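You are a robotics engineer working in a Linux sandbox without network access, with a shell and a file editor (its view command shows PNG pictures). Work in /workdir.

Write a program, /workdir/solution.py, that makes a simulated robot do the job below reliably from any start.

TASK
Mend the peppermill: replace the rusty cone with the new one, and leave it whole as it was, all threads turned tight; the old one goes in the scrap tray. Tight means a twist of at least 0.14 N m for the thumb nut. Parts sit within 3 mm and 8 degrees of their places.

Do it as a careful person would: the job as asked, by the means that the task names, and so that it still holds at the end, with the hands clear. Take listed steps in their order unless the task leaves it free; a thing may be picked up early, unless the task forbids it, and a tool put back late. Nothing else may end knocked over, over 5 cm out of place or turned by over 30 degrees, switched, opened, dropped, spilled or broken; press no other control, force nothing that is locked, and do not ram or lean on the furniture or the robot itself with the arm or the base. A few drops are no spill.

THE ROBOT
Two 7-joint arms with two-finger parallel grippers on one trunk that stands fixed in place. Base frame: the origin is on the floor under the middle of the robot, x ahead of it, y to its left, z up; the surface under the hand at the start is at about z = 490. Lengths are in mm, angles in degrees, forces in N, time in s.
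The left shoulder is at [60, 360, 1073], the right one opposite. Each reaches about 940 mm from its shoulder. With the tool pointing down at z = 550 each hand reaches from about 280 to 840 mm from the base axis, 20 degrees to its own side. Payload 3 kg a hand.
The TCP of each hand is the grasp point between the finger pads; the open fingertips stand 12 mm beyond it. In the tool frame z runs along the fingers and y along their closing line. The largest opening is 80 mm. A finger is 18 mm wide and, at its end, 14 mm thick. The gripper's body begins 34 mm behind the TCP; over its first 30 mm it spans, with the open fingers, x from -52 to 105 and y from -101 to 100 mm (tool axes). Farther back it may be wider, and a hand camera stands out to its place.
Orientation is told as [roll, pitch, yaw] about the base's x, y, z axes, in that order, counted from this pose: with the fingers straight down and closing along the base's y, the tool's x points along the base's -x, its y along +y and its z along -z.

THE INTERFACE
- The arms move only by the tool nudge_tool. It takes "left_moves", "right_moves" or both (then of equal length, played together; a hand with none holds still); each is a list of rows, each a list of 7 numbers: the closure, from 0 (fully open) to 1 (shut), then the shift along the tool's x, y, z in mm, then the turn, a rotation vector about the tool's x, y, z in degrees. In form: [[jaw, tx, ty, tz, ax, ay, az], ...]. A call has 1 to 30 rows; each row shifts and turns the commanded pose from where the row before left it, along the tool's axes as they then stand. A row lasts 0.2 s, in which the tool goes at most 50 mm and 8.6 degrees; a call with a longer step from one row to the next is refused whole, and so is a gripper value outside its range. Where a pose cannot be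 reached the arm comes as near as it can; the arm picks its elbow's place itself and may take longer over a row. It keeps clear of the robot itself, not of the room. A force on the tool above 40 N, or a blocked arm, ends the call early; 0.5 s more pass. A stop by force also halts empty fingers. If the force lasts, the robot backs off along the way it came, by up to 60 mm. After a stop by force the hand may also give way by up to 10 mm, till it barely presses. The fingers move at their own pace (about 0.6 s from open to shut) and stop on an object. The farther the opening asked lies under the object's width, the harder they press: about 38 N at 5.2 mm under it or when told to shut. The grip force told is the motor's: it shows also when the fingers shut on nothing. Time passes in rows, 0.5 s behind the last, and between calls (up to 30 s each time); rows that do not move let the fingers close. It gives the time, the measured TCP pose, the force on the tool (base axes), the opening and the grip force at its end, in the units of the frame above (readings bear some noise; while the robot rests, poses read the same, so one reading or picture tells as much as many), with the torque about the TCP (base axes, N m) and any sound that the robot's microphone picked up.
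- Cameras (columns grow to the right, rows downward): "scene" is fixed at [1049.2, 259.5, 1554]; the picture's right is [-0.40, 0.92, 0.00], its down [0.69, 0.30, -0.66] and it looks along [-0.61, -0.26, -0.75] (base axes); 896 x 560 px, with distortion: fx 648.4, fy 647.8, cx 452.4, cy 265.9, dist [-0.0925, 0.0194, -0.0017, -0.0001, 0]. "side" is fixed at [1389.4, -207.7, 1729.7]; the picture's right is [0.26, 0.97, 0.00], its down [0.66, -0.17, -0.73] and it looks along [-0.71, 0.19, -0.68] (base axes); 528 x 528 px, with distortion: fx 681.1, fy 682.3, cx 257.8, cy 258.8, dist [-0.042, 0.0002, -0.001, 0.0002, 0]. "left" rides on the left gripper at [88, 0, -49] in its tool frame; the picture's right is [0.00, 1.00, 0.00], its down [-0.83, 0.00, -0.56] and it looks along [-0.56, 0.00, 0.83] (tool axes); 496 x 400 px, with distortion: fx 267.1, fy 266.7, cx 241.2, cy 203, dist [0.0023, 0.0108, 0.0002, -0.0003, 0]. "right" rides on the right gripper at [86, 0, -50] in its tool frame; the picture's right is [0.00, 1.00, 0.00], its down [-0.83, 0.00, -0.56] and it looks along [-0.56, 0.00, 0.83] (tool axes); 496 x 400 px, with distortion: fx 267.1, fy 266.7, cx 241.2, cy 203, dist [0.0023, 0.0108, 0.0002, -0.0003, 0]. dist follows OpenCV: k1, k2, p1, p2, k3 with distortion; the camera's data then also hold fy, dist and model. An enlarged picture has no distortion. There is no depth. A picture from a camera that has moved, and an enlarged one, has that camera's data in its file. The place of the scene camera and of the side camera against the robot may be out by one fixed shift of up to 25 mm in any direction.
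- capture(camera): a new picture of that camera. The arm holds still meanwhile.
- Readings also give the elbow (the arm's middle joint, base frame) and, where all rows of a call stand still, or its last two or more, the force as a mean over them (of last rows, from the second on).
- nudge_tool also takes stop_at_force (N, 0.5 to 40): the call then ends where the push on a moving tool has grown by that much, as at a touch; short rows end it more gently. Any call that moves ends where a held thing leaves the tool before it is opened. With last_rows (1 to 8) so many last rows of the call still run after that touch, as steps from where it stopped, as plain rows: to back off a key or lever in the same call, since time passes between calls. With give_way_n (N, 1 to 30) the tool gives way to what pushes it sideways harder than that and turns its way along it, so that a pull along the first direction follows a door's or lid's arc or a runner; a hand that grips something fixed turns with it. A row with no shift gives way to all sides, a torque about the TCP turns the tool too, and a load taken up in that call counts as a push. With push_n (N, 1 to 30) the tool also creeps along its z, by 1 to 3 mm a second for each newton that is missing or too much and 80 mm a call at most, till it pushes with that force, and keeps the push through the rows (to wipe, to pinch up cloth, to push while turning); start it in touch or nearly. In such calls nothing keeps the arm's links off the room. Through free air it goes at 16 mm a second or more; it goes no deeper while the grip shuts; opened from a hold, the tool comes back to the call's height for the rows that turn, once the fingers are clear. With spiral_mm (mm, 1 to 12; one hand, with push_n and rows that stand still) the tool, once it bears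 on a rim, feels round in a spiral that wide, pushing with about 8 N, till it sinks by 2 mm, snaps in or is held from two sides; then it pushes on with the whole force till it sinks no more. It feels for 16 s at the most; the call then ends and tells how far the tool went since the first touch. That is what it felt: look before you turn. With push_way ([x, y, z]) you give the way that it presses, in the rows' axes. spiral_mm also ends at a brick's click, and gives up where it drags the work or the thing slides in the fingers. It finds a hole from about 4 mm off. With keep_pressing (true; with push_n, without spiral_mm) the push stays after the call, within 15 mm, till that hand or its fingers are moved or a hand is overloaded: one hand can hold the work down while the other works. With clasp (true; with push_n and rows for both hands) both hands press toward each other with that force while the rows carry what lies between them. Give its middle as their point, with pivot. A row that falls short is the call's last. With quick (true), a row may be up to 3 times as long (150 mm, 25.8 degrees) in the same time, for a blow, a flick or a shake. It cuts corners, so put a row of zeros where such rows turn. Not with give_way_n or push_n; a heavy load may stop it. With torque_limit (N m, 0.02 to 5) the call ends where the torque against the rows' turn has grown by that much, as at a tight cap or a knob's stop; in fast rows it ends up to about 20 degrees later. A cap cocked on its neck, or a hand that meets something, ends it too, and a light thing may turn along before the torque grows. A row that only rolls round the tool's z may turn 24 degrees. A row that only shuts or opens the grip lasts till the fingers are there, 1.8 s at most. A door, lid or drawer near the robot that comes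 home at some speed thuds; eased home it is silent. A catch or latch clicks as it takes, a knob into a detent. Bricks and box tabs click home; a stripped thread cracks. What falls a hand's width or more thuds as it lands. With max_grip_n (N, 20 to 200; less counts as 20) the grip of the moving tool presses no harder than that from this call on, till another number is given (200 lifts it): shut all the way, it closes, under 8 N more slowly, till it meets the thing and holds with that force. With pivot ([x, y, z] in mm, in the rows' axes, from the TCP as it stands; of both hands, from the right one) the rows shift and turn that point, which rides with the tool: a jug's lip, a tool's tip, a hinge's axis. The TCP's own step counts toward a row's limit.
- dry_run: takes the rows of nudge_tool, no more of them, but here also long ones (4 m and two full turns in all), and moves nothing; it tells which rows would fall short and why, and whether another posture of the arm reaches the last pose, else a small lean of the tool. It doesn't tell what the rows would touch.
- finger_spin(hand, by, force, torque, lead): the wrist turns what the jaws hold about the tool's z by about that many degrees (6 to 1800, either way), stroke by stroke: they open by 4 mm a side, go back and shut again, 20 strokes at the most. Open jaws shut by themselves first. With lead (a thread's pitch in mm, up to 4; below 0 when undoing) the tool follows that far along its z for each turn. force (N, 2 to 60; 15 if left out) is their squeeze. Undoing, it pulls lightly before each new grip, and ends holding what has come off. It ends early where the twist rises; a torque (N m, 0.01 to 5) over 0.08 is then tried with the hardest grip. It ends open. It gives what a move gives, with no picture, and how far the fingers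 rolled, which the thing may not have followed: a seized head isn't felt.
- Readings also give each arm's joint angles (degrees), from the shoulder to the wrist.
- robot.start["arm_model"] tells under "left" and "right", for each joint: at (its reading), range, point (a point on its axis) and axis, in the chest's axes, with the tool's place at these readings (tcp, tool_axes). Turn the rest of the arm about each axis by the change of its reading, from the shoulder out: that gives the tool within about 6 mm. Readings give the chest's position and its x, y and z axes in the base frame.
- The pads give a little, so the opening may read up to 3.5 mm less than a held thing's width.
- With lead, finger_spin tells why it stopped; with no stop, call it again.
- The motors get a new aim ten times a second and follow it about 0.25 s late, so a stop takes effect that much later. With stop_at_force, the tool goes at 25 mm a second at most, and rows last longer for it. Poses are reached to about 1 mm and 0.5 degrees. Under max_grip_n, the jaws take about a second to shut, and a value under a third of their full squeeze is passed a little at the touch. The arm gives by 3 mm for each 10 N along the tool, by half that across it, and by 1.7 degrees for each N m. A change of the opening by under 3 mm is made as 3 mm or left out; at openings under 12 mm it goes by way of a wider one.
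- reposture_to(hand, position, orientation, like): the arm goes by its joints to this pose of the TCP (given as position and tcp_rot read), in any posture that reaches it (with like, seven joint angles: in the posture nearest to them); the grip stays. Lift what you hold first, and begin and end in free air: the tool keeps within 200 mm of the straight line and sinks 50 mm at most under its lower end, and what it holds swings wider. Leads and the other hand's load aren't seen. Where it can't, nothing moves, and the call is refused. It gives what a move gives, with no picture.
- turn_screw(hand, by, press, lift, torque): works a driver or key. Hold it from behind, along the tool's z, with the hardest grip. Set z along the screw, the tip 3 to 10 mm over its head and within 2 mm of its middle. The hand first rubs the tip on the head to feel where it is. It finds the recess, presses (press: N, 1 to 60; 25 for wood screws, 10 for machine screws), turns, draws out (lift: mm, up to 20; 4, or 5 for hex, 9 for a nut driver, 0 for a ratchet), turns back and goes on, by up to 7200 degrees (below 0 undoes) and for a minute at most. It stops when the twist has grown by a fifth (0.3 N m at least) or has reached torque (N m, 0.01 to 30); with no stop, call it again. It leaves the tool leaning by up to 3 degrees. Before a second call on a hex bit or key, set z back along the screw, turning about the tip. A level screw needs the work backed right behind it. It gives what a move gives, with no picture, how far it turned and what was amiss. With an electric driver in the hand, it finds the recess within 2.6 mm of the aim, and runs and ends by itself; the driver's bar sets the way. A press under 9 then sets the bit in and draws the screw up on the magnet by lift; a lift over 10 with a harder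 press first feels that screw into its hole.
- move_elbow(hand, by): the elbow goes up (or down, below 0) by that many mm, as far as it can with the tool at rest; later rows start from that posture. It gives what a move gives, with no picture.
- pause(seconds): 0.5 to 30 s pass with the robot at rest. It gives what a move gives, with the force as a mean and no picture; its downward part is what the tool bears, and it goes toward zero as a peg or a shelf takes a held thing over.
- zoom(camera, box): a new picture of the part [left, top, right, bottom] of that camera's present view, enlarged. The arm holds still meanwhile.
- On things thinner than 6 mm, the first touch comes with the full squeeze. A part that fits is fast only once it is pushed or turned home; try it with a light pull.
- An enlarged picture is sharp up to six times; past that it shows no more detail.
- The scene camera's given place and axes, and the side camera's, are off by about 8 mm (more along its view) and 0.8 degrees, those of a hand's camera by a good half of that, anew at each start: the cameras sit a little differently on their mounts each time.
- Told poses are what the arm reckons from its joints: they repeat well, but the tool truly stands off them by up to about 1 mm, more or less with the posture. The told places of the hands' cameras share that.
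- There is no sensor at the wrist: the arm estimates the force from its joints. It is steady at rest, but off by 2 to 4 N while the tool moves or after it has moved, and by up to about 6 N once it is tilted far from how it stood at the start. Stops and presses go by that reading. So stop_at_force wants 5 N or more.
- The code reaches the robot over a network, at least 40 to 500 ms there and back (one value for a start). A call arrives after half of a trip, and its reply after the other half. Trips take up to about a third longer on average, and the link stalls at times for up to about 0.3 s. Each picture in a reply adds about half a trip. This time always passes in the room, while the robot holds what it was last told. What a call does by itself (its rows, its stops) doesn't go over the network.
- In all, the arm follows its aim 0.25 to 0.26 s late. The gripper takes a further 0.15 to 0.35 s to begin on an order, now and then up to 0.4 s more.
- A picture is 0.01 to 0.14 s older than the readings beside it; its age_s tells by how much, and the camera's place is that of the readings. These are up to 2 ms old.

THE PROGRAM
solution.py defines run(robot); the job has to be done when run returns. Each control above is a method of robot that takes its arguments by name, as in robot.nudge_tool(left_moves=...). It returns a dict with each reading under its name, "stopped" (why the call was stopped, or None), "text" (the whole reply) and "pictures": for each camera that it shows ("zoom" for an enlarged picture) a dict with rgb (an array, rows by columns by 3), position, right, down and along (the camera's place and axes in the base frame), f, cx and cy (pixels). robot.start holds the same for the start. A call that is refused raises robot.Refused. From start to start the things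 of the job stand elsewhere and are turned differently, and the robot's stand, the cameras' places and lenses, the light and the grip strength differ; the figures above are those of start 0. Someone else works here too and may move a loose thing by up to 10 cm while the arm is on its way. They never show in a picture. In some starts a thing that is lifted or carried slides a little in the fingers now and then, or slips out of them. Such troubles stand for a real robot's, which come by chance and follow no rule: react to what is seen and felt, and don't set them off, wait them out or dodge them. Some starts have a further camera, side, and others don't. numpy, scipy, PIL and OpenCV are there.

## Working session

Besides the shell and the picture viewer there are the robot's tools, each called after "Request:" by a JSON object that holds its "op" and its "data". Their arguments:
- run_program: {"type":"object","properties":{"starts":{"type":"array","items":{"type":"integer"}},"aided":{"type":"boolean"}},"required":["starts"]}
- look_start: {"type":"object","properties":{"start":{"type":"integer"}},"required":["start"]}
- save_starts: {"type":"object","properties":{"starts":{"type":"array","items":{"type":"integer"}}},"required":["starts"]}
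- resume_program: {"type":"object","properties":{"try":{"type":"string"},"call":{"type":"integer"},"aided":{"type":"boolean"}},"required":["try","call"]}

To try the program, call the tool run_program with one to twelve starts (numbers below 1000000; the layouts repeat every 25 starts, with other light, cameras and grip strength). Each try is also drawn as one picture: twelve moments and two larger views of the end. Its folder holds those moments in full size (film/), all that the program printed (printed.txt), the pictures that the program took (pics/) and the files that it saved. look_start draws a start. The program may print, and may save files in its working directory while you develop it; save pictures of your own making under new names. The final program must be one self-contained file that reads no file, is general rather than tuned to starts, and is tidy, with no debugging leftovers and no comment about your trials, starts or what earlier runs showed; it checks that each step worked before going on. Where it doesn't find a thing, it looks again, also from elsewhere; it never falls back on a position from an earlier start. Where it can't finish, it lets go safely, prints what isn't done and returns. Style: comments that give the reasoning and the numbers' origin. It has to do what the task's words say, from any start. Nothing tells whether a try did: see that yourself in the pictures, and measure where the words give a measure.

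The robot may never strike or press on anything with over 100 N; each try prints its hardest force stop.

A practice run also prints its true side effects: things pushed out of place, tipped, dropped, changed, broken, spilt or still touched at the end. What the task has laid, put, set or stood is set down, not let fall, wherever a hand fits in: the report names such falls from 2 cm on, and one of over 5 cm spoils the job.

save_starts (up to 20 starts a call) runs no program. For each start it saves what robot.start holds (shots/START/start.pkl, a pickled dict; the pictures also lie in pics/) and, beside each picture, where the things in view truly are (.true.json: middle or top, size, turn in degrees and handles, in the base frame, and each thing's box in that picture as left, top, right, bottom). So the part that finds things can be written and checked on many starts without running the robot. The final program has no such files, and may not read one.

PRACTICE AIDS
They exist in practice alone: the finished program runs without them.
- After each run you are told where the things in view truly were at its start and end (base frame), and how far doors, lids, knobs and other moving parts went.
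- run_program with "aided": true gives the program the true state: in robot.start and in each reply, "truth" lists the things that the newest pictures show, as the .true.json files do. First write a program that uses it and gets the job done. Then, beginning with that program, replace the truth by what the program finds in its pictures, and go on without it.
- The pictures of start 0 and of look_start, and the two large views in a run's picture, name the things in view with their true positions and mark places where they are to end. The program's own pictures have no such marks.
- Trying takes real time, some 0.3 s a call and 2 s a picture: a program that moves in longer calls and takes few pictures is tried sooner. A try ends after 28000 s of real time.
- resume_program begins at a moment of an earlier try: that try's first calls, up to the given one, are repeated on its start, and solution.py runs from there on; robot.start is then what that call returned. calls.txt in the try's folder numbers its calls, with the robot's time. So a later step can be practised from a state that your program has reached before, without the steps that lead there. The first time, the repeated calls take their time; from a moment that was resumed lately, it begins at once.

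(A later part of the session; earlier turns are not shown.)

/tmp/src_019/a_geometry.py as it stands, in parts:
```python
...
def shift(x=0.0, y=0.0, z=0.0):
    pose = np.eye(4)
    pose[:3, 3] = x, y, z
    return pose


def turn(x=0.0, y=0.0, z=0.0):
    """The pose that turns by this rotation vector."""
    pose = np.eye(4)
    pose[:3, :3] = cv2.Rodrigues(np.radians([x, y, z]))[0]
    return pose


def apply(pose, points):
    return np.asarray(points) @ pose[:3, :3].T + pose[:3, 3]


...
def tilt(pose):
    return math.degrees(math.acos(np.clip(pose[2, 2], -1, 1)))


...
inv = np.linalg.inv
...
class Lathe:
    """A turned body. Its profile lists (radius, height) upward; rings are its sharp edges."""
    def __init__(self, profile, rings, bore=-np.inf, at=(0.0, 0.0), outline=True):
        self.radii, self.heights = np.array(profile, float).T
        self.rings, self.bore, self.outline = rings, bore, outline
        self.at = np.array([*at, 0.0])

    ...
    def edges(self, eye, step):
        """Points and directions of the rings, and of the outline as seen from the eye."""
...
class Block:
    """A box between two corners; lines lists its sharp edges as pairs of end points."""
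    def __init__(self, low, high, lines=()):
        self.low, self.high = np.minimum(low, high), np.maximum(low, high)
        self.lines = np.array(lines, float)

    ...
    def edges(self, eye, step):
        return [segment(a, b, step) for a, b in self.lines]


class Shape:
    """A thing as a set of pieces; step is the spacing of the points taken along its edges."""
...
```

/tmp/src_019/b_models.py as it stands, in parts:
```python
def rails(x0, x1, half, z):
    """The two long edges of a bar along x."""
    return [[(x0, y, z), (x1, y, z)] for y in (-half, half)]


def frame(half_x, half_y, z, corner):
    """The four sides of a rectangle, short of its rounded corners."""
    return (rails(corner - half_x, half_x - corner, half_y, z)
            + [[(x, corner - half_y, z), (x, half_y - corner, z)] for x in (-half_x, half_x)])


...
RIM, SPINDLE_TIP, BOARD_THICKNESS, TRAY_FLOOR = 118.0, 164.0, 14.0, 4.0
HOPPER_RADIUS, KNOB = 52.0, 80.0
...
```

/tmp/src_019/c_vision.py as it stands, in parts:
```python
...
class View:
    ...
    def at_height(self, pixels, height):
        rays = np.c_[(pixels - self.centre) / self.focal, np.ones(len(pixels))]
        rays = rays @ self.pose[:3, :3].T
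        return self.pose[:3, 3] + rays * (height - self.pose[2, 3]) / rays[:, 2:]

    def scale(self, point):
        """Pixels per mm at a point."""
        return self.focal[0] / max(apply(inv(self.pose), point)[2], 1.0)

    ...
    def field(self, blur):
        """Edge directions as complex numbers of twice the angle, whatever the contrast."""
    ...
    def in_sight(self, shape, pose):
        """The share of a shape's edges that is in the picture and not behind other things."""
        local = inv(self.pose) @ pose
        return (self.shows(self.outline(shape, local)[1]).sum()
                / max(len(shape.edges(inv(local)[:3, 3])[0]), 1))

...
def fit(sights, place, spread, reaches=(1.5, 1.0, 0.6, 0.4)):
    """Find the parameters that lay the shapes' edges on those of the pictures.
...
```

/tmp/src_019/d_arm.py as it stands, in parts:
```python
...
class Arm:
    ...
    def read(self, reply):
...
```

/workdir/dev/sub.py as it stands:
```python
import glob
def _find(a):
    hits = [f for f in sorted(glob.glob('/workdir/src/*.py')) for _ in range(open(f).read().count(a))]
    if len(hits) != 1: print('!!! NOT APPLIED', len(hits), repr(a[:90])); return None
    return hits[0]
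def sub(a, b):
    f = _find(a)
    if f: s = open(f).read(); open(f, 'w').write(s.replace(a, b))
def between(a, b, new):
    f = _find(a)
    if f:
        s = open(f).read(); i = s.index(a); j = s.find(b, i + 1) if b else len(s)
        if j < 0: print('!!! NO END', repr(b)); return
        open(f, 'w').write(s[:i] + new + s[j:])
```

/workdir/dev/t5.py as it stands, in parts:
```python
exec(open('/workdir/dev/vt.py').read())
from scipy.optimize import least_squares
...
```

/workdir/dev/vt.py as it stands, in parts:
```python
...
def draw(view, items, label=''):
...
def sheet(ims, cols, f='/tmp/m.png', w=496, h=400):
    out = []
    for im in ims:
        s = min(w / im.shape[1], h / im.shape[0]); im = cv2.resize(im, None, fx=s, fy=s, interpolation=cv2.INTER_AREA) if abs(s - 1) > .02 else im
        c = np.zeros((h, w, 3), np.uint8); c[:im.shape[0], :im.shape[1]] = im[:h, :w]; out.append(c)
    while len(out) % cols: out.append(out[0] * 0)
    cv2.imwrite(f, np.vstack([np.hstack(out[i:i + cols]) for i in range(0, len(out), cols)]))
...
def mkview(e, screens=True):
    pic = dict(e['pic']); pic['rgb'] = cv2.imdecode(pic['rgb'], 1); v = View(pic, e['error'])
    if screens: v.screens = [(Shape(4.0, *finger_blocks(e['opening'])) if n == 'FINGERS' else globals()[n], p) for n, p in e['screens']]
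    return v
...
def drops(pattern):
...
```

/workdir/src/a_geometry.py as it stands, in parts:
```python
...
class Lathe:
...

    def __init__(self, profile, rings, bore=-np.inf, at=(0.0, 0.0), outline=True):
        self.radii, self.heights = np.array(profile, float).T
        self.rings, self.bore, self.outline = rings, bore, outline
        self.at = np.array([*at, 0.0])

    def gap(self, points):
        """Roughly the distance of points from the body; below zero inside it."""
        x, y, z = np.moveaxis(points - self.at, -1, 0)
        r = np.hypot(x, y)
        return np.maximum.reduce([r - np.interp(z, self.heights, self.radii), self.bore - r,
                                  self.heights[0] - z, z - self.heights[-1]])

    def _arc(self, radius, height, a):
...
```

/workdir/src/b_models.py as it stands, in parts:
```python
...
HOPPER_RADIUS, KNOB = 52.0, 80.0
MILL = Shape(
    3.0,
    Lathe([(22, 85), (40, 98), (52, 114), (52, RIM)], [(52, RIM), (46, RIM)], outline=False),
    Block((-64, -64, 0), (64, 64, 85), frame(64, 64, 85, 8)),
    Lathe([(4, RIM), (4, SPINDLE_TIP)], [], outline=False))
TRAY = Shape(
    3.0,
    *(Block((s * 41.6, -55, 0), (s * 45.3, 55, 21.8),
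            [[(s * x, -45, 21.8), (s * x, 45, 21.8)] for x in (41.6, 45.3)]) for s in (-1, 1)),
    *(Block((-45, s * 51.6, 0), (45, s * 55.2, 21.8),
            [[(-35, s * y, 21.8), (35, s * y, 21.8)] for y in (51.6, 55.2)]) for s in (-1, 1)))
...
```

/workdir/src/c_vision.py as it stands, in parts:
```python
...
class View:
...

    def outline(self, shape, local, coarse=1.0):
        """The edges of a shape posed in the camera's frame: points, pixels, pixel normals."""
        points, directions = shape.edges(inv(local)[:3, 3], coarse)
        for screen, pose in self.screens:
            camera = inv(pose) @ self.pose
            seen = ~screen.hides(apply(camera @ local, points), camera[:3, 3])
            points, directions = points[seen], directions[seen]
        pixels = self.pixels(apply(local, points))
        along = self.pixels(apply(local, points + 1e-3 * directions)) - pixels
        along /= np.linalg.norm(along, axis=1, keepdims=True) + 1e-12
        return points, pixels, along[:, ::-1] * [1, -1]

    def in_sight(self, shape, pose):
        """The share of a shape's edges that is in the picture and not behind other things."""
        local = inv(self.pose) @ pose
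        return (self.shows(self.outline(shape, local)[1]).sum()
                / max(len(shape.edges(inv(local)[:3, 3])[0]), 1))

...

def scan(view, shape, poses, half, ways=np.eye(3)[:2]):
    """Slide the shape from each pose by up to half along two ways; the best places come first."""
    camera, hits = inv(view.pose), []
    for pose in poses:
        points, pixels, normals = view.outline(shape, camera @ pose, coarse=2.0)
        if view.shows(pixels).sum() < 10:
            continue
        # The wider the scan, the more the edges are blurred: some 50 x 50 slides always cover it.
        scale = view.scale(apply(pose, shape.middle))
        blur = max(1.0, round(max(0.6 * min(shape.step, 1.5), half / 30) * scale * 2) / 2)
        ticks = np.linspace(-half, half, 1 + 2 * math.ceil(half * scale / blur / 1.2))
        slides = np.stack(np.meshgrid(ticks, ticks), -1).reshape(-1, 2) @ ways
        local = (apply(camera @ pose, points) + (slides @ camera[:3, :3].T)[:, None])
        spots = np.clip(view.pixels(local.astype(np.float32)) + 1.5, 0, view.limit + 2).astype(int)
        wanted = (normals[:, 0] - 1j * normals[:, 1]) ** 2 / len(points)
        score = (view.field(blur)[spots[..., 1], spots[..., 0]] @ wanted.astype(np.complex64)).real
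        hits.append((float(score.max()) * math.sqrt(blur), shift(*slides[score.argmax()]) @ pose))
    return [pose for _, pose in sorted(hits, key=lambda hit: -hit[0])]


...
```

View /tmp/m.png

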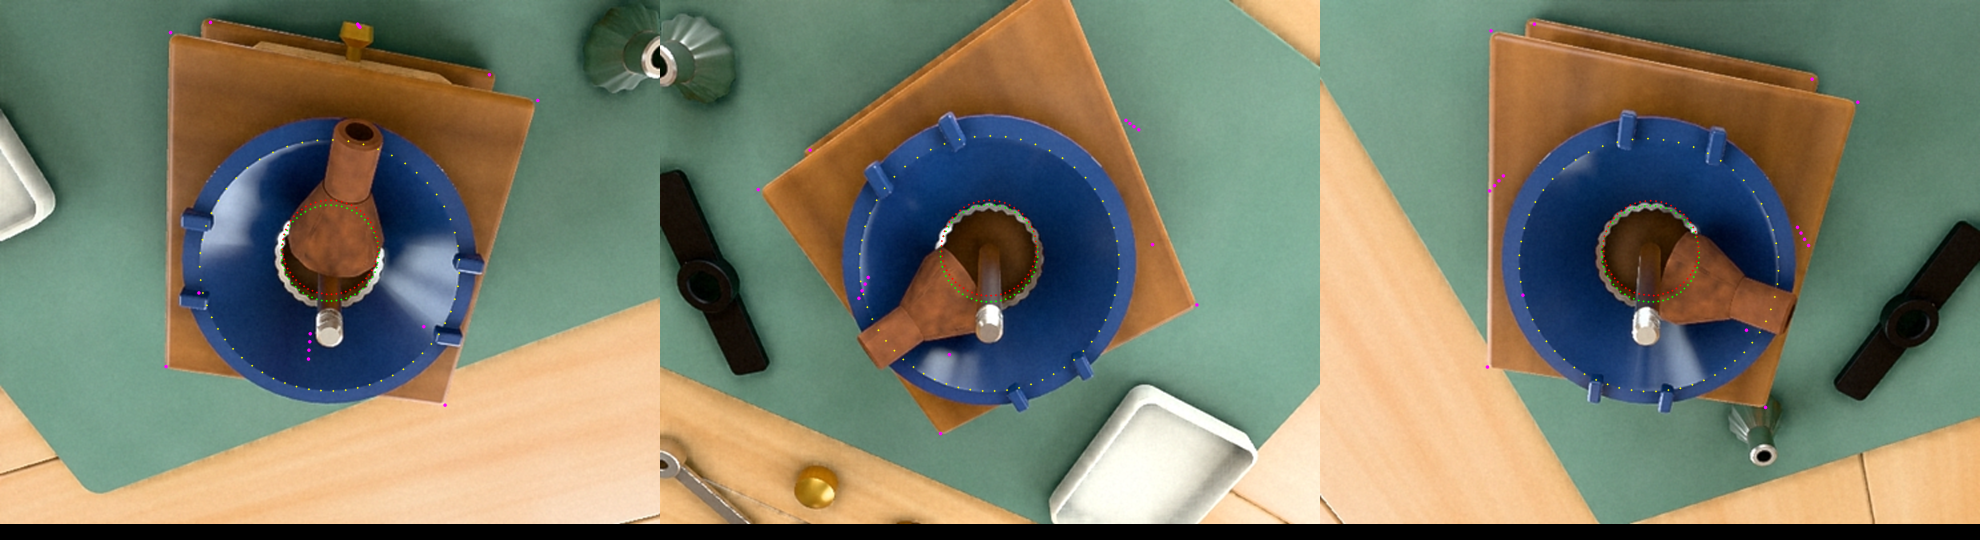

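```bash
cd /workdir; cat > /tmp/ed.py <<'E'
exec(open('/workdir/dev/sub.py').read())
sub('''    def __init__(self, profile, rings, bore=-np.inf, at=(0.0, 0.0), outline=True):
        self.radii, self.heights = np.array(profile, float).T
        self.rings, self.bore, self.outline = rings, bore, outline
''','''    def __init__(self, profile, rings, bore=-99.0, at=(0.0, 0.0), outline=True):
        self.radii, self.heights = np.array(profile, float).T
        self.bores = np.broadcast_to(bore, len(profile))
        self.rings, self.outline = rings, outline
''')
sub('''        return np.maximum.reduce([r - np.interp(z, self.heights, self.radii), self.bore - r,
                                  self.heights[0] - z, z - self.heights[-1]])''','''        return np.maximum.reduce([r - np.interp(z, self.heights, self.radii),
                                  np.interp(z, self.heights, self.bores) - r,
                                  self.heights[0] - z, z - self.heights[-1]])''')
between('''MILL = Shape(''','''TRAY = Shape(''','''MILL = Shape(
    3.0,
    Block((-64, -64, 0), (64, 64, 85), frame(64, 64, 85, 8)),
    Block((-7, -74, 10), (7, 74, 40)),   # the drawer's knob, on whichever side it is
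    Lathe([(22, 85), (40, 98), (52, 114), (52, RIM)], [(52, RIM), (46, RIM)],
          bore=(20, 32, 43, 46), outline=False),
    *(Block((x * 44, y * 12, RIM), (x * 54, y * 18, RIM + 6))   # the lugs beside the bridge
      for x in (-1, 1) for y in (-1, 1)),
    Lathe([(4, 85), (4, SPINDLE_TIP)], [], outline=False))
''')
between('''        pixels = self.pixels(apply(local, points))
        along =''','''    def in_sight''','''        return points, *self.project(local, points, directions)

''')
sub('''    def outline(self, shape, local, coarse=1.0):''','''    def field_at(self, blur, local):
        """The same at points in the camera's frame; it is zero outside the picture."""
        spots = np.clip(self.pixels(local.astype(np.float32)) + 1.5, 0, self.limit + 2).astype(int)
        return self.field(blur)[spots[..., 1], spots[..., 0]]

    def project(self, local, points, directions):
        """The pixels of a shape's edge points, and the edges' normals in the picture."""
        pixels = self.pixels(apply(local, points))
        along = self.pixels(apply(local, points + 1e-3 * directions)) - pixels
        along /= np.linalg.norm(along, axis=1, keepdims=True) + 1e-12
        return pixels, along[:, ::-1] * [1, -1]

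    def outline(self, shape, local, coarse=1.0):''')
between('''        local = (apply(camera @ pose, points) + (slides''','''        hits.append((float(score''','''        local = apply(camera @ pose, points) + (slides @ camera[:3, :3].T)[:, None]
        score = (view.field_at(blur, local) @ template(normals)).real / len(points)
''')
sub('''def scan(view, shape, poses''','''def template(normals):
    """The factors that turn a field's values into 1 where its edges have these normals."""
    return ((normals[:, 0] - 1j * normals[:, 1]) ** 2).astype(np.complex64)


def scan(view, shape, poses''')
E
python3 /tmp/ed.py
cat > /tmp/g.py <<'E'
exec(open('/workdir/dev/vt.py').read())
from numpy.lib.stride_tricks import sliding_window_view
TH={t.name:t for t in (nut,crank,wheel,bridge,old_cone,new_cone)}
def attitudes(th):
    if th is crank: return [turn(y=p)@turn(x=r) for p in range(-60,61,15) for r in range(0,360,15)]
    if th is bridge: return [turn(y=p)@turn(x=r) for p in range(-60,61,15) for r in range(0,181,15)]
    return [turn(x=r) for r in range(0,91 if th is wheel else 181,10)]
def sweep(view, shape, point, atts, keep=12, steps=24):
    eye, camera, cell = view.pose[:3,3], inv(view.pose), shape.size/steps
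    ticks = np.arange(-3*steps, 3*steps+1)*cell
    ground = point + np.stack(np.meshgrid(ticks, ticks, [0.0], indexing='ij'), -1)[:, :, 0]
    layer = view.field_at(BL*cell*view.scale(point), apply(camera, ground))
    windows = sliding_window_view(layer, (2*steps+1,)*2)
    facing = shift(*point); facing[:3,:3] = Rotation.align_vectors([eye-point], [[0,0,1]])[0].as_matrix()
    hits=[]
    for att in atts:
        att = att @ shift(*-shape.middle)
        points, directions = shape.edges(apply(inv(facing@att), eye), 2*cell/shape.step)
        for spin in range(0,360,8):
            pose = facing @ turn(z=spin) @ att
            if shape.size>40 and abs(pose[2,0])>0.55: continue
            pixels, normals = view.project(camera@pose, points, directions)
            i,j = np.clip((view.at_height(pixels, point[2])-point)[:,:2].T/cell+2*steps+.5, 0, 4*steps).astype(int)
            score = np.tensordot(template(normals), windows[i,j], 1).real/len(points)**POW
            k = np.unravel_index(score.argmax(), score.shape)
            hits.append((score[k], shift(*((np.array(k)-steps)*cell)) @ pose))
    hits.sort(key=lambda h:-h[0]); out=[]
    for s,p in hits:
        if all(np.linalg.norm(apply(p,shape.middle)-apply(q,shape.middle))>4*cell or p[:3,2]@q[:3,2]<0.95 or (shape.size>40 and p[:3,0]@q[:3,0]<.95) for _,q in out):
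            out.append((s,p))
            if len(out)>=keep: break
    return out
BL=0.8; POW=0.75
def refine2(views, shape, pose, spread, reaches):
    c=apply(pose,shape.middle)
    moved=lambda x: shift(*(c+x[:3]))@turn(*x[3:])@shift(*-c)@pose
    cams=[inv(v.pose) for v in views]
    x,s=fit([(v,shape) for v in views], lambda x:[k@moved(x) for k in cams], spread, reaches)
    return s,moved(x)
def err(th,p,t):
    tl=tilt(p); tt=t['tilt']
    if th is wheel: tl,tt=min(tl,180-tl),min(tt,180-tt)
    return np.linalg.norm(apply(p,th.shape.middle)-t['centre']), abs(tl-tt)
E
cat > /tmp/a.py <<'E'
exec(open('/tmp/g.py').read())
D=drops('021_*'); rng=np.random.default_rng(0); ims=[]
for i,e in enumerate(D):
    th=TH[e['part']]; t=e['truth']; c=np.array(t['centre']); out=[]
    for p in [p for p in e['pics'] if p['margin'] not in (1000,100)]:
        v=mkview(p); h=e['mill'][2,3]+(8 if c[2]<850 else 112)
        point=v.at_height(v.pixels(apply(inv(v.pose),[c])),h)[0]+np.r_[rng.uniform(-.4,.4,2)*th.shape.size,0]
        t0=time.time(); H=sweep(v,th.shape,point,attitudes(th)); t1=time.time()
        R=[refine2([v],th.shape,q,[8,8,8,10,10,10],(3,2,1.5,1,.6,.4)) for s,q in H]
        R=[(s*min(1,v.in_sight(th.shape,q)/.6),q) for s,q in R]
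        k=max(range(len(R)),key=lambda k:R[k][0]); s,q=R[k]
        out.append('%.2f k%-2d d%4.1f t%3.0f (%.0f+%.0fs)'%(s,k,*err(th,q,t),t1-t0,time.time()-t1))
    print(i,e['part'][:6],t['tilt'],' | '.join(out),flush=True)
E
python3 /tmp/a.py
```

```text
0 thumb  90 0.56 k0  d 9.3 t 77 (0+1s) | 0.66 k2  d13.9 t 61 (0+1s) | 0.57 k7  d10.2 t 47 (0+1s)
1 crank 85 0.25 k8  d43.4 t 31 (1+1s) | 0.38 k11 d10.7 t 37 (1+1s) | 0.21 k0  d12.2 t 27 (1+1s)
2 settin 0 0.74 k0  d 0.1 t  1 (0+1s) | 0.77 k3  d 0.8 t  1 (0+1s) | 0.78 k0  d 0.8 t  1 (0+1s)
3 crank 78 0.21 k4  d49.9 t  4 (1+1s) | 0.30 k0  d34.7 t  9 (1+1s) | 0.18 k0  d83.4 t  6 (2+1s)
4 settin 24 0.47 k8  d20.6 t 62 (0+1s) | 0.66 k3  d 1.1 t  0 (0+1s) | 0.75 k2  d 1.2 t  0 (0+1s)
5 bridge 23 0.40 k5  d80.6 t123 (1+1s) | 0.59 k4  d49.4 t 30 (1+1s) | 0.48 k4  d 4.1 t124 (2+1s)
6 rusty  104 0.00 k0  d30.3 t 77 (0+1s) | 0.64 k2  d 2.2 t  0 (0+1s) | 0.11 k5  d25.2 t 24 (0+1s)
7 thumb  0 0.61 k1  d 1.0 t  4 (0+1s) | 0.69 k0  d 6.0 t150 (0+1s) | 0.89 k0  d 1.3 t  1 (0+1s)
8 crank 81 0.02 k1  d38.7 t 49 (2+1s) | 0.40 k10 d 2.4 t  7 (3+1s) | 0.25 k11 d31.8 t 11 (1+1s)
9 settin 86 0.67 k11 d23.9 t  1 (0+1s) | 0.57 k3  d24.6 t 22 (0+0s) | 0.64 k0  d10.9 t  7 (0+1s)
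10 bridge 176 0.54 k4  d 9.6 t  7 (1+1s) | 0.55 k8  d 8.0 t 24 (2+1s) | 0.59 k10 d 8.9 t  0 (1+1s)
11 thumb  0 0.10 k0  d 9.8 t176 (0+1s) | 0.76 k10 d 1.4 t  1 (0+1s) | 0.89 k0  d 1.6 t  0 (0+1s)
12 crank 7 0.53 k2  d63.3 t 59 (3+1s) | 0.45 k6  d108.2 t116 (3+1s) | 0.47 k1  d120.2 t144 (3+1s)
13 crank 78 0.21 k8  d58.6 t 18 (3+1s) | 0.30 k9  d59.4 t 58 (3+1s) | 0.23 k6  d27.0 t  0 (3+1s)
14 settin 33 0.72 k5  d 0.7 t  0 (0+1s) | 0.71 k1  d 1.3 t  1 (0+1s) | 0.75 k1  d 0.9 t  0 (0+1s)
15 thumb  0 0.98 k7  d 2.3 t  6 (0+1s) | 0.53 k0  d 2.8 t151 (0+1s) | 0.86 k1  d 2.0 t  0 (0+1s)
16 crank 78 0.59 k0  d 3.7 t  6 (2+1s) | 0.46 k9  d52.4 t 40 (2+1s) | 0.29 k6  d50.3 t 15 (2+1s)
17 settin 28 0.00 k0  d18.9 t 14 (0+1s) | 0.60 k11 d 1.2 t  0 (0+1s) | 0.72 k0  d 2.0 t  0 (0+1s)
18 bridge 0 0.64 k9  d 1.3 t  5 (1+1s) | 0.68 k3  d 1.1 t  1 (1+1s) | 0.65 k8  d 2.3 t  1 (1+1s)
19 thumb  0 0.88 k1  d 0.8 t  1 (0+1s) | 0.79 k3  d 1.3 t  1 (0+1s) | 0.92 k0  d 2.4 t  0 (1+1s)
20 crank 165 0.47 k11 d23.1 t101 (2+1s) | 0.33 k3  d30.5 t104 (3+1s) | 0.11 k4  d64.2 t  0 (3+1s)
21 settin 180 0.11 k7  d34.6 t 79 (0+1s) | 0.73 k10 d 1.1 t  0 (0+1s) | 0.72 k9  d 2.1 t  0 (0+1s)
22 bridge 7 0.41 k2  d83.4 t 89 (1+1s) | 0.63 k10 d77.7 t 46 (1+1s) | 0.70 k4  d 2.3 t  0 (2+1s)
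23 rusty  104 0.39 k0  d32.6 t  7 (0+1s) | 0.46 k2  d21.1 t  2 (0+1s) | 0.80 k1  d 1.2 t  0 (0+1s)
24 thumb  161 0.00 k0  d23.1 t149 (0+1s) | 0.85 k4  d 1.7 t  0 (0+1s) | 0.92 k1  d 7.7 t143 (0+1s)
25 crank 94 0.41 k10 d23.7 t 11 (1+1s) | 0.50 k0  d32.4 t 27 (1+1s) | 0.22 k4  d59.9 t 10 (1+1s)
26 settin 146 0.73 k2  d 0.8 t  1 (0+1s) | 0.77 k0  d 0.6 t  0 (0+1s) | 0.40 k0  d 1.3 t 20 (0+1s)
27 settin 0 0.00 k0  d21.9 t 11 (0+1s) | 0.63 k11 d 0.4 t  0 (0+1s) | 0.69 k8  d 1.7 t  0 (0+1s)
28 bridge 0 0.72 k2  d 1.2 t  3 (2+1s) | 0.67 k1  d 0.7 t  1 (1+1s) | 0.77 k4  d 1.0 t  3 (2+1s)
29 thumb  0 0.94 k0  d 0.6 t  6 (0+1s) | 0.82 k1  d 2.5 t  1 (0+1s) | 0.84 k8  d 8.3 t 16 (0+1s)
30 crank 78 0.24 k2  d54.8 t  2 (2+1s) | 0.34 k3  d11.8 t 23 (2+1s) | 0.18 k4  d66.4 t  3 (3+1s)
31 settin 29 0.20 k0  d25.2 t 56 (0+1s) | 0.57 k0  d 2.3 t  1 (0+1s) | 0.70 k0  d 2.1 t  0 (0+1s)
32 bridge 0 0.53 k2  d94.8 t119 (2+1s) | 0.36 k6  d51.4 t110 (1+1s) | 0.58 k0  d52.1 t 99 (2+1s)
33 bridge 0 0.71 k3  d92.4 t 87 (1+1s) | 0.69 k4  d 7.6 t151 (2+1s) | 0.71 k9  d 6.9 t151 (2+1s)
34 rusty  66 0.82 k0  d 1.0 t  1 (0+1s) | 0.80 k1  d 1.6 t  1 (0+1s) | 0.78 k0  d 0.9 t  0 (0+1s)
```

```bash
cd /workdir; cat > /tmp/a.py <<'E'
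exec(open('/tmp/g.py').read())
D=drops('021_*'); rng=np.random.default_rng(0); ims=[]
for i in (3,8,13,16,20,25,30,33,22,5):
    e=D[i]
    th=TH[e['part']]; t=e['truth']; c=np.array(t['centre']); out=[]
    for p in [p for p in e['pics'] if p['margin'] not in (1000,100)][1:]:
        v=mkview(p); h=e['mill'][2,3]+(8 if c[2]<850 else 112)
        point=v.at_height(v.pixels(apply(inv(v.pose),[c])),h)[0]+np.r_[rng.uniform(-.4,.4,2)*th.shape.size,0]
        H=sweep(v,th.shape,point,attitudes(th))
        R=[refine2([v],th.shape,q,[8,8,8,10,10,10],(3,2,1.5,1,.6,.4)) for s,q in H]
        R=[(s*min(1,v.in_sight(th.shape,q)/.6),q) for s,q in R]
        k=max(range(len(R)),key=lambda k:R[k][0]); s,q=R[k]
        v.screens=[]
        ims.append(draw(v,[(th.shape,q),(th.shape,H[0][1])],'%d %.2f'%(i,s)))
sheet(ims,5,w=372,h=300)
E
python3 /tmp/a.py
```

```text
(no output)
```

View /tmp/m.png

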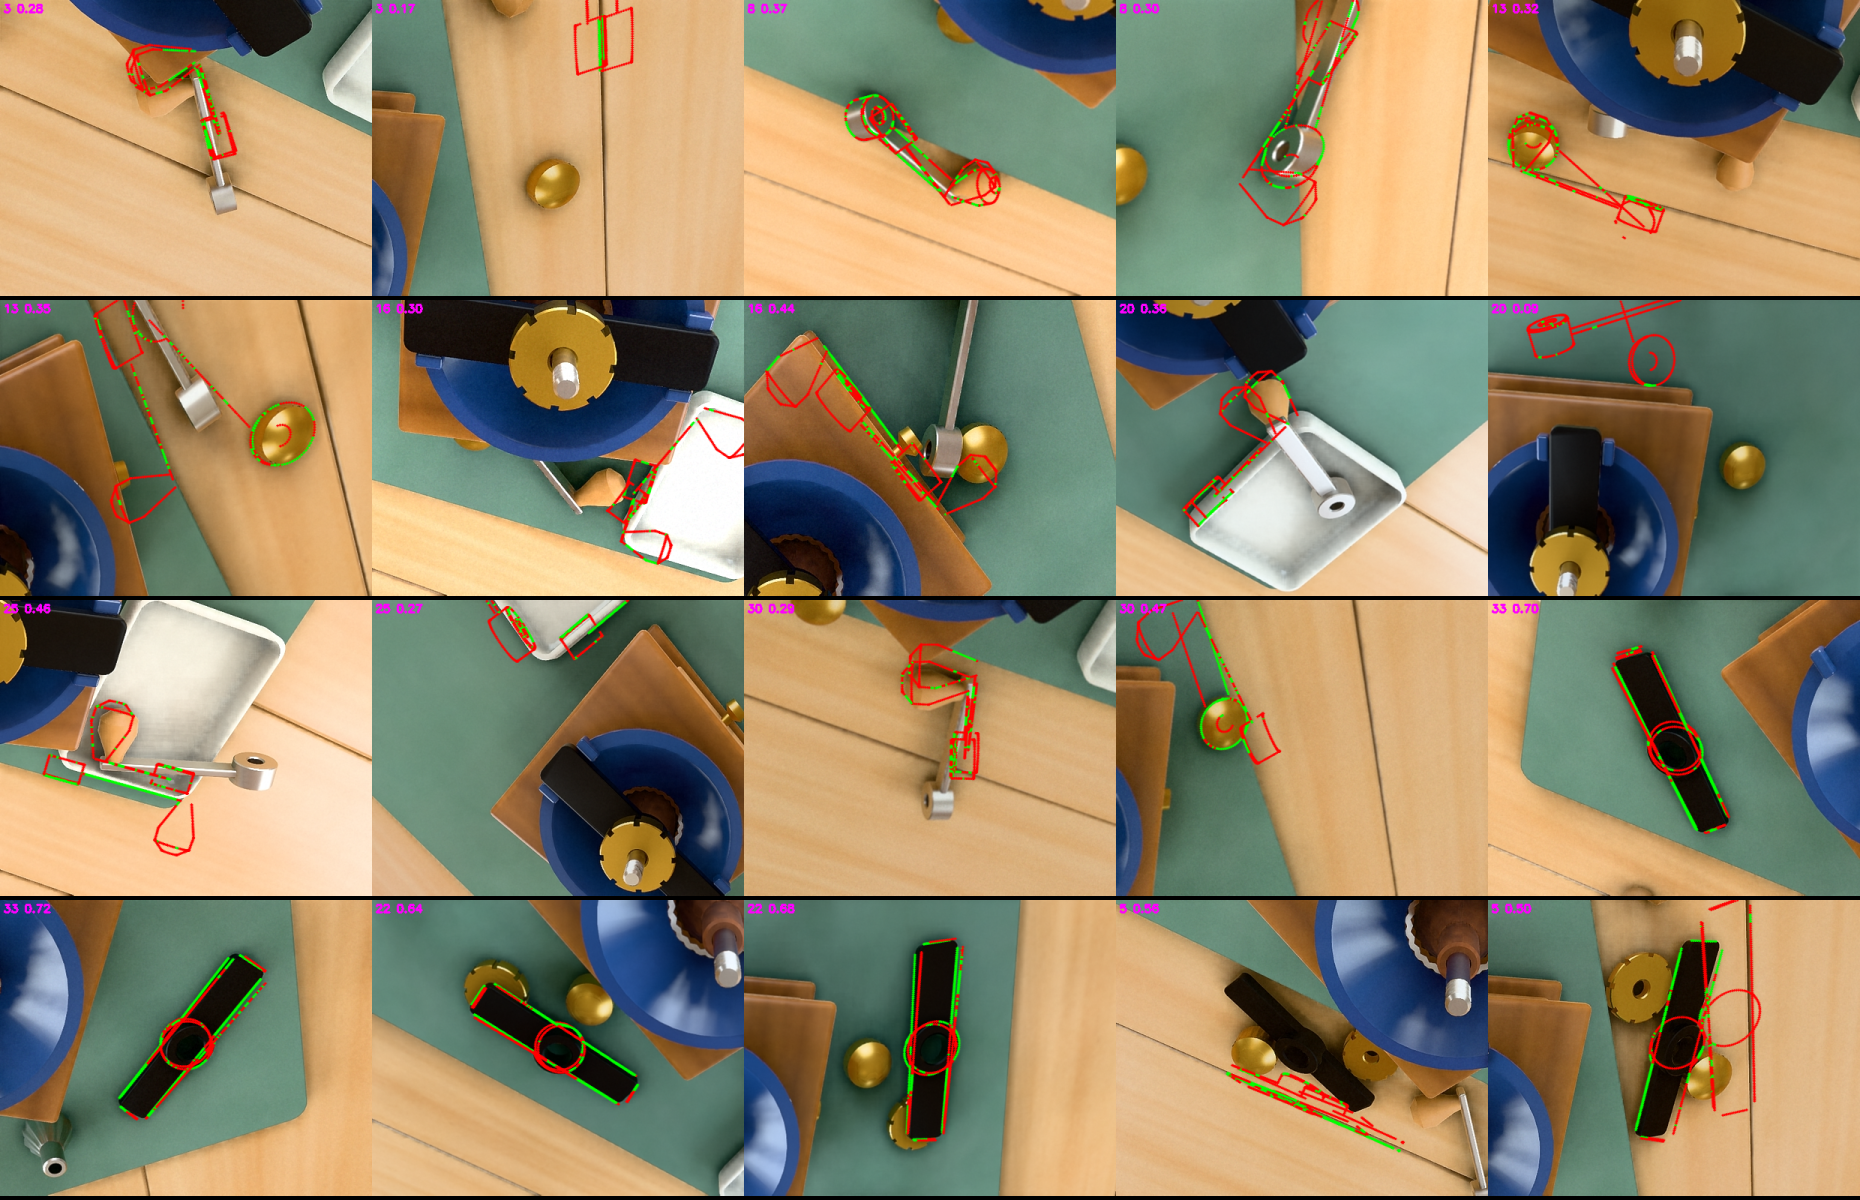

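```bash
cd /workdir; cat > /tmp/ed.py <<'E'
exec(open('/workdir/dev/sub.py').read())
between('''BRIDGE = Shape(''','''NUT = Shape(''','''BRIDGE = Shape(
    1.0,
    Lathe([(14.5, 0), (14.5, 12.2), (14, 13)],
          [(14.5, 0.2), (14.5, 12.2), (14, 13), (9, 13), (8.2, 11.6), (8.2, 0)], bore=8.2),
    *(Block((s * 9, -10.9, 0), (s * 56, 10.9, 6),
            [line for z in (0.2, 6) for line in rails(s * 9, s * 52, 10.9, z)]
            + [[(s * 56, -7, z), (s * 56, 7, z)] for z in (0.2, 6)]) for s in (-1, 1)))
WHEEL = Shape(
    1.0,
    Lathe([(18, 0), (18, 9.3), (17.4, 10)],
          [(18, 0.5), (18, 9.3), (17.4, 10), (5.15, 10), (4.35, 9.15)], bore=4.35))
CRANK = Shape(
    1.0,
    Lathe([(11.85, 0), (11.85, 13.2), (11.4, 14)],
          [(11.85, 0.4), (11.85, 13.2), (11.4, 14), (5.05, 14), (4.3, 13.15), (4.6, 0)], bore=4.3),
    Block((12, -6.35, 3.0), (86, 6.35, 6.3), rails(12, 76, 6.35, 6.3) + rails(12, 84, 6.35, 3.0)),
    Lathe([(3.5, 6.3), (11.1, 27), (10.8, 35.5), (4.9, 40.6)], [(10.8, 35.5), (4.9, 40.6)],
          at=(KNOB, 0)))
''')
E
python3 /tmp/ed.py
python3 - <<'E'
s=open('/tmp/g.py').read()
s=s.replace("""    layer = view.field_at(BL*cell*view.scale(point), apply(camera, ground))
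    windows = sliding_window_view(layer, (2*steps+1,)*2)
""","""    spots = view.pixels(apply(camera, ground)).astype(np.float32)+1
    px = cell*view.scale(point); disc = cv2.getStructuringElement(cv2.MORPH_ELLIPSE, (2*round(DI*px)+1,)*2)
    layers=[]
    for b in range(12):
        r = np.maximum((view.field(1.0)*np.exp(-2j*np.pi*b/12)).real,0).astype(np.float32)**EX
        r = cv2.GaussianBlur(cv2.dilate(r, disc),(0,0),BL*px)
        layers.append(cv2.remap(r, spots, None, cv2.INTER_LINEAR))
    windows = sliding_window_view(np.array(layers), (2*steps+1,)*2, axis=(1,2))
""")
s=s.replace("""np.tensordot(template(normals), windows[i,j], 1).real/len(points)**POW""","""(windows[np.round(np.arctan2(normals[:,1],normals[:,0])*12/np.pi).astype(int)%12,i,j].sum(0)-BIAS*len(i))/len(points)**POW""")
s=s.replace("BL=0.8; POW=0.75","BL=0.5; POW=0.5; DI=0.7; EX=2; BIAS=0.1")
open('/tmp/g.py','w').write(s)
E
python3 /tmp/a.py
```

```text
(no output)
```

View /tmp/m.png

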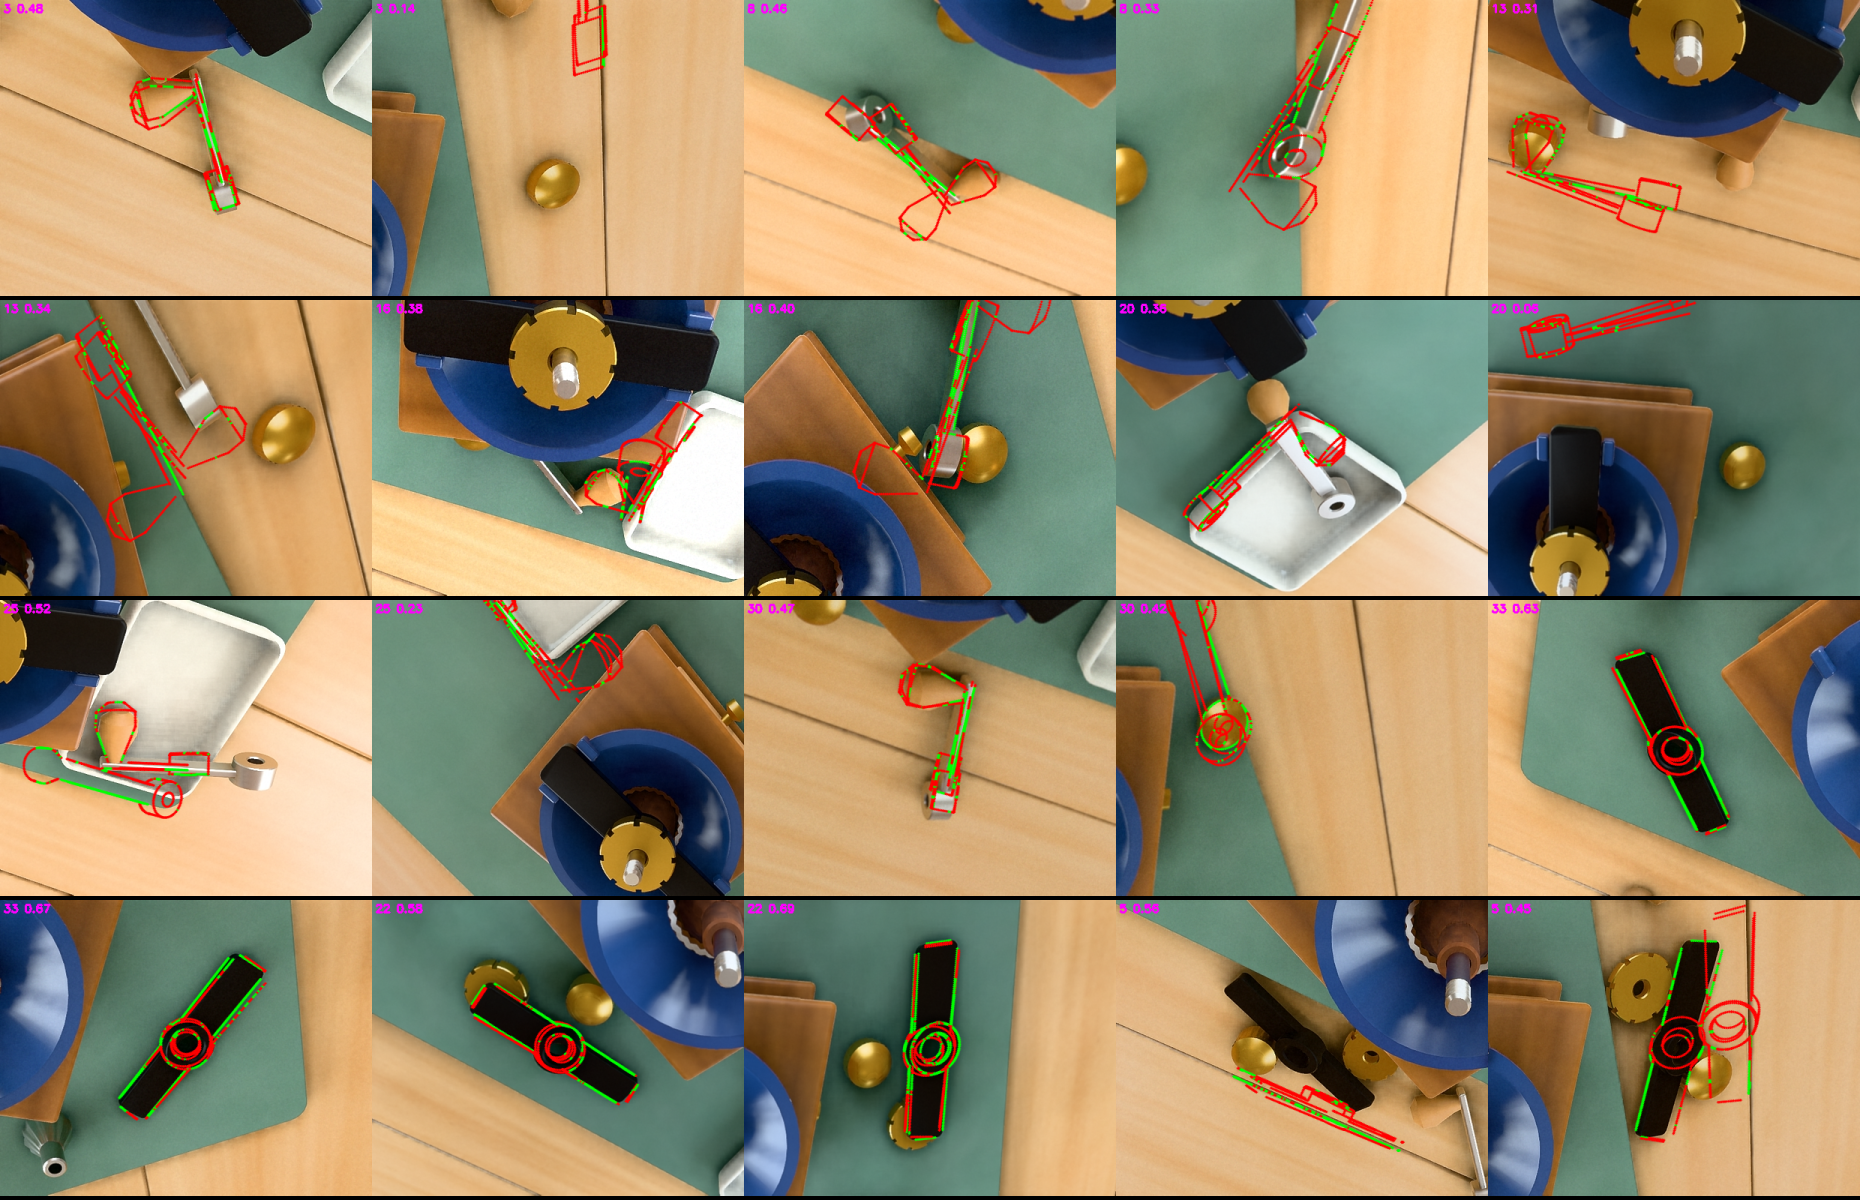

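```bash
cd /workdir; python3 - <<'E'
s=open('/tmp/g.py').read()
s=s.replace("""            score = (windows[np.round(np.arctan2(normals[:,1],normals[:,0])*12/np.pi).astype(int)%12,i,j].sum(0)-BIAS*len(i))/len(points)**POW""",
"""            b = np.round(np.arctan2(normals[:,1],normals[:,0])*12/np.pi).astype(int)%12
            _, u = np.unique((b//2*999+i//2)*999+j//2, return_index=True); b,i,j=b[u],i[u],j[u]
            w = (np.bincount(b)[b]**-DIV).astype(np.float32)
            score = (np.tensordot(w, windows[b,i,j],1)-BIAS*w.sum())/w.sum()**POW""")
s=s.replace("BIAS=0.1","BIAS=0.1; DIV=0.5").replace("2*cell/shape.step","1.5*cell/shape.step")
open('/tmp/g.py','w').write(s)
E
python3 /tmp/a.py
```

```text
(no output)
```

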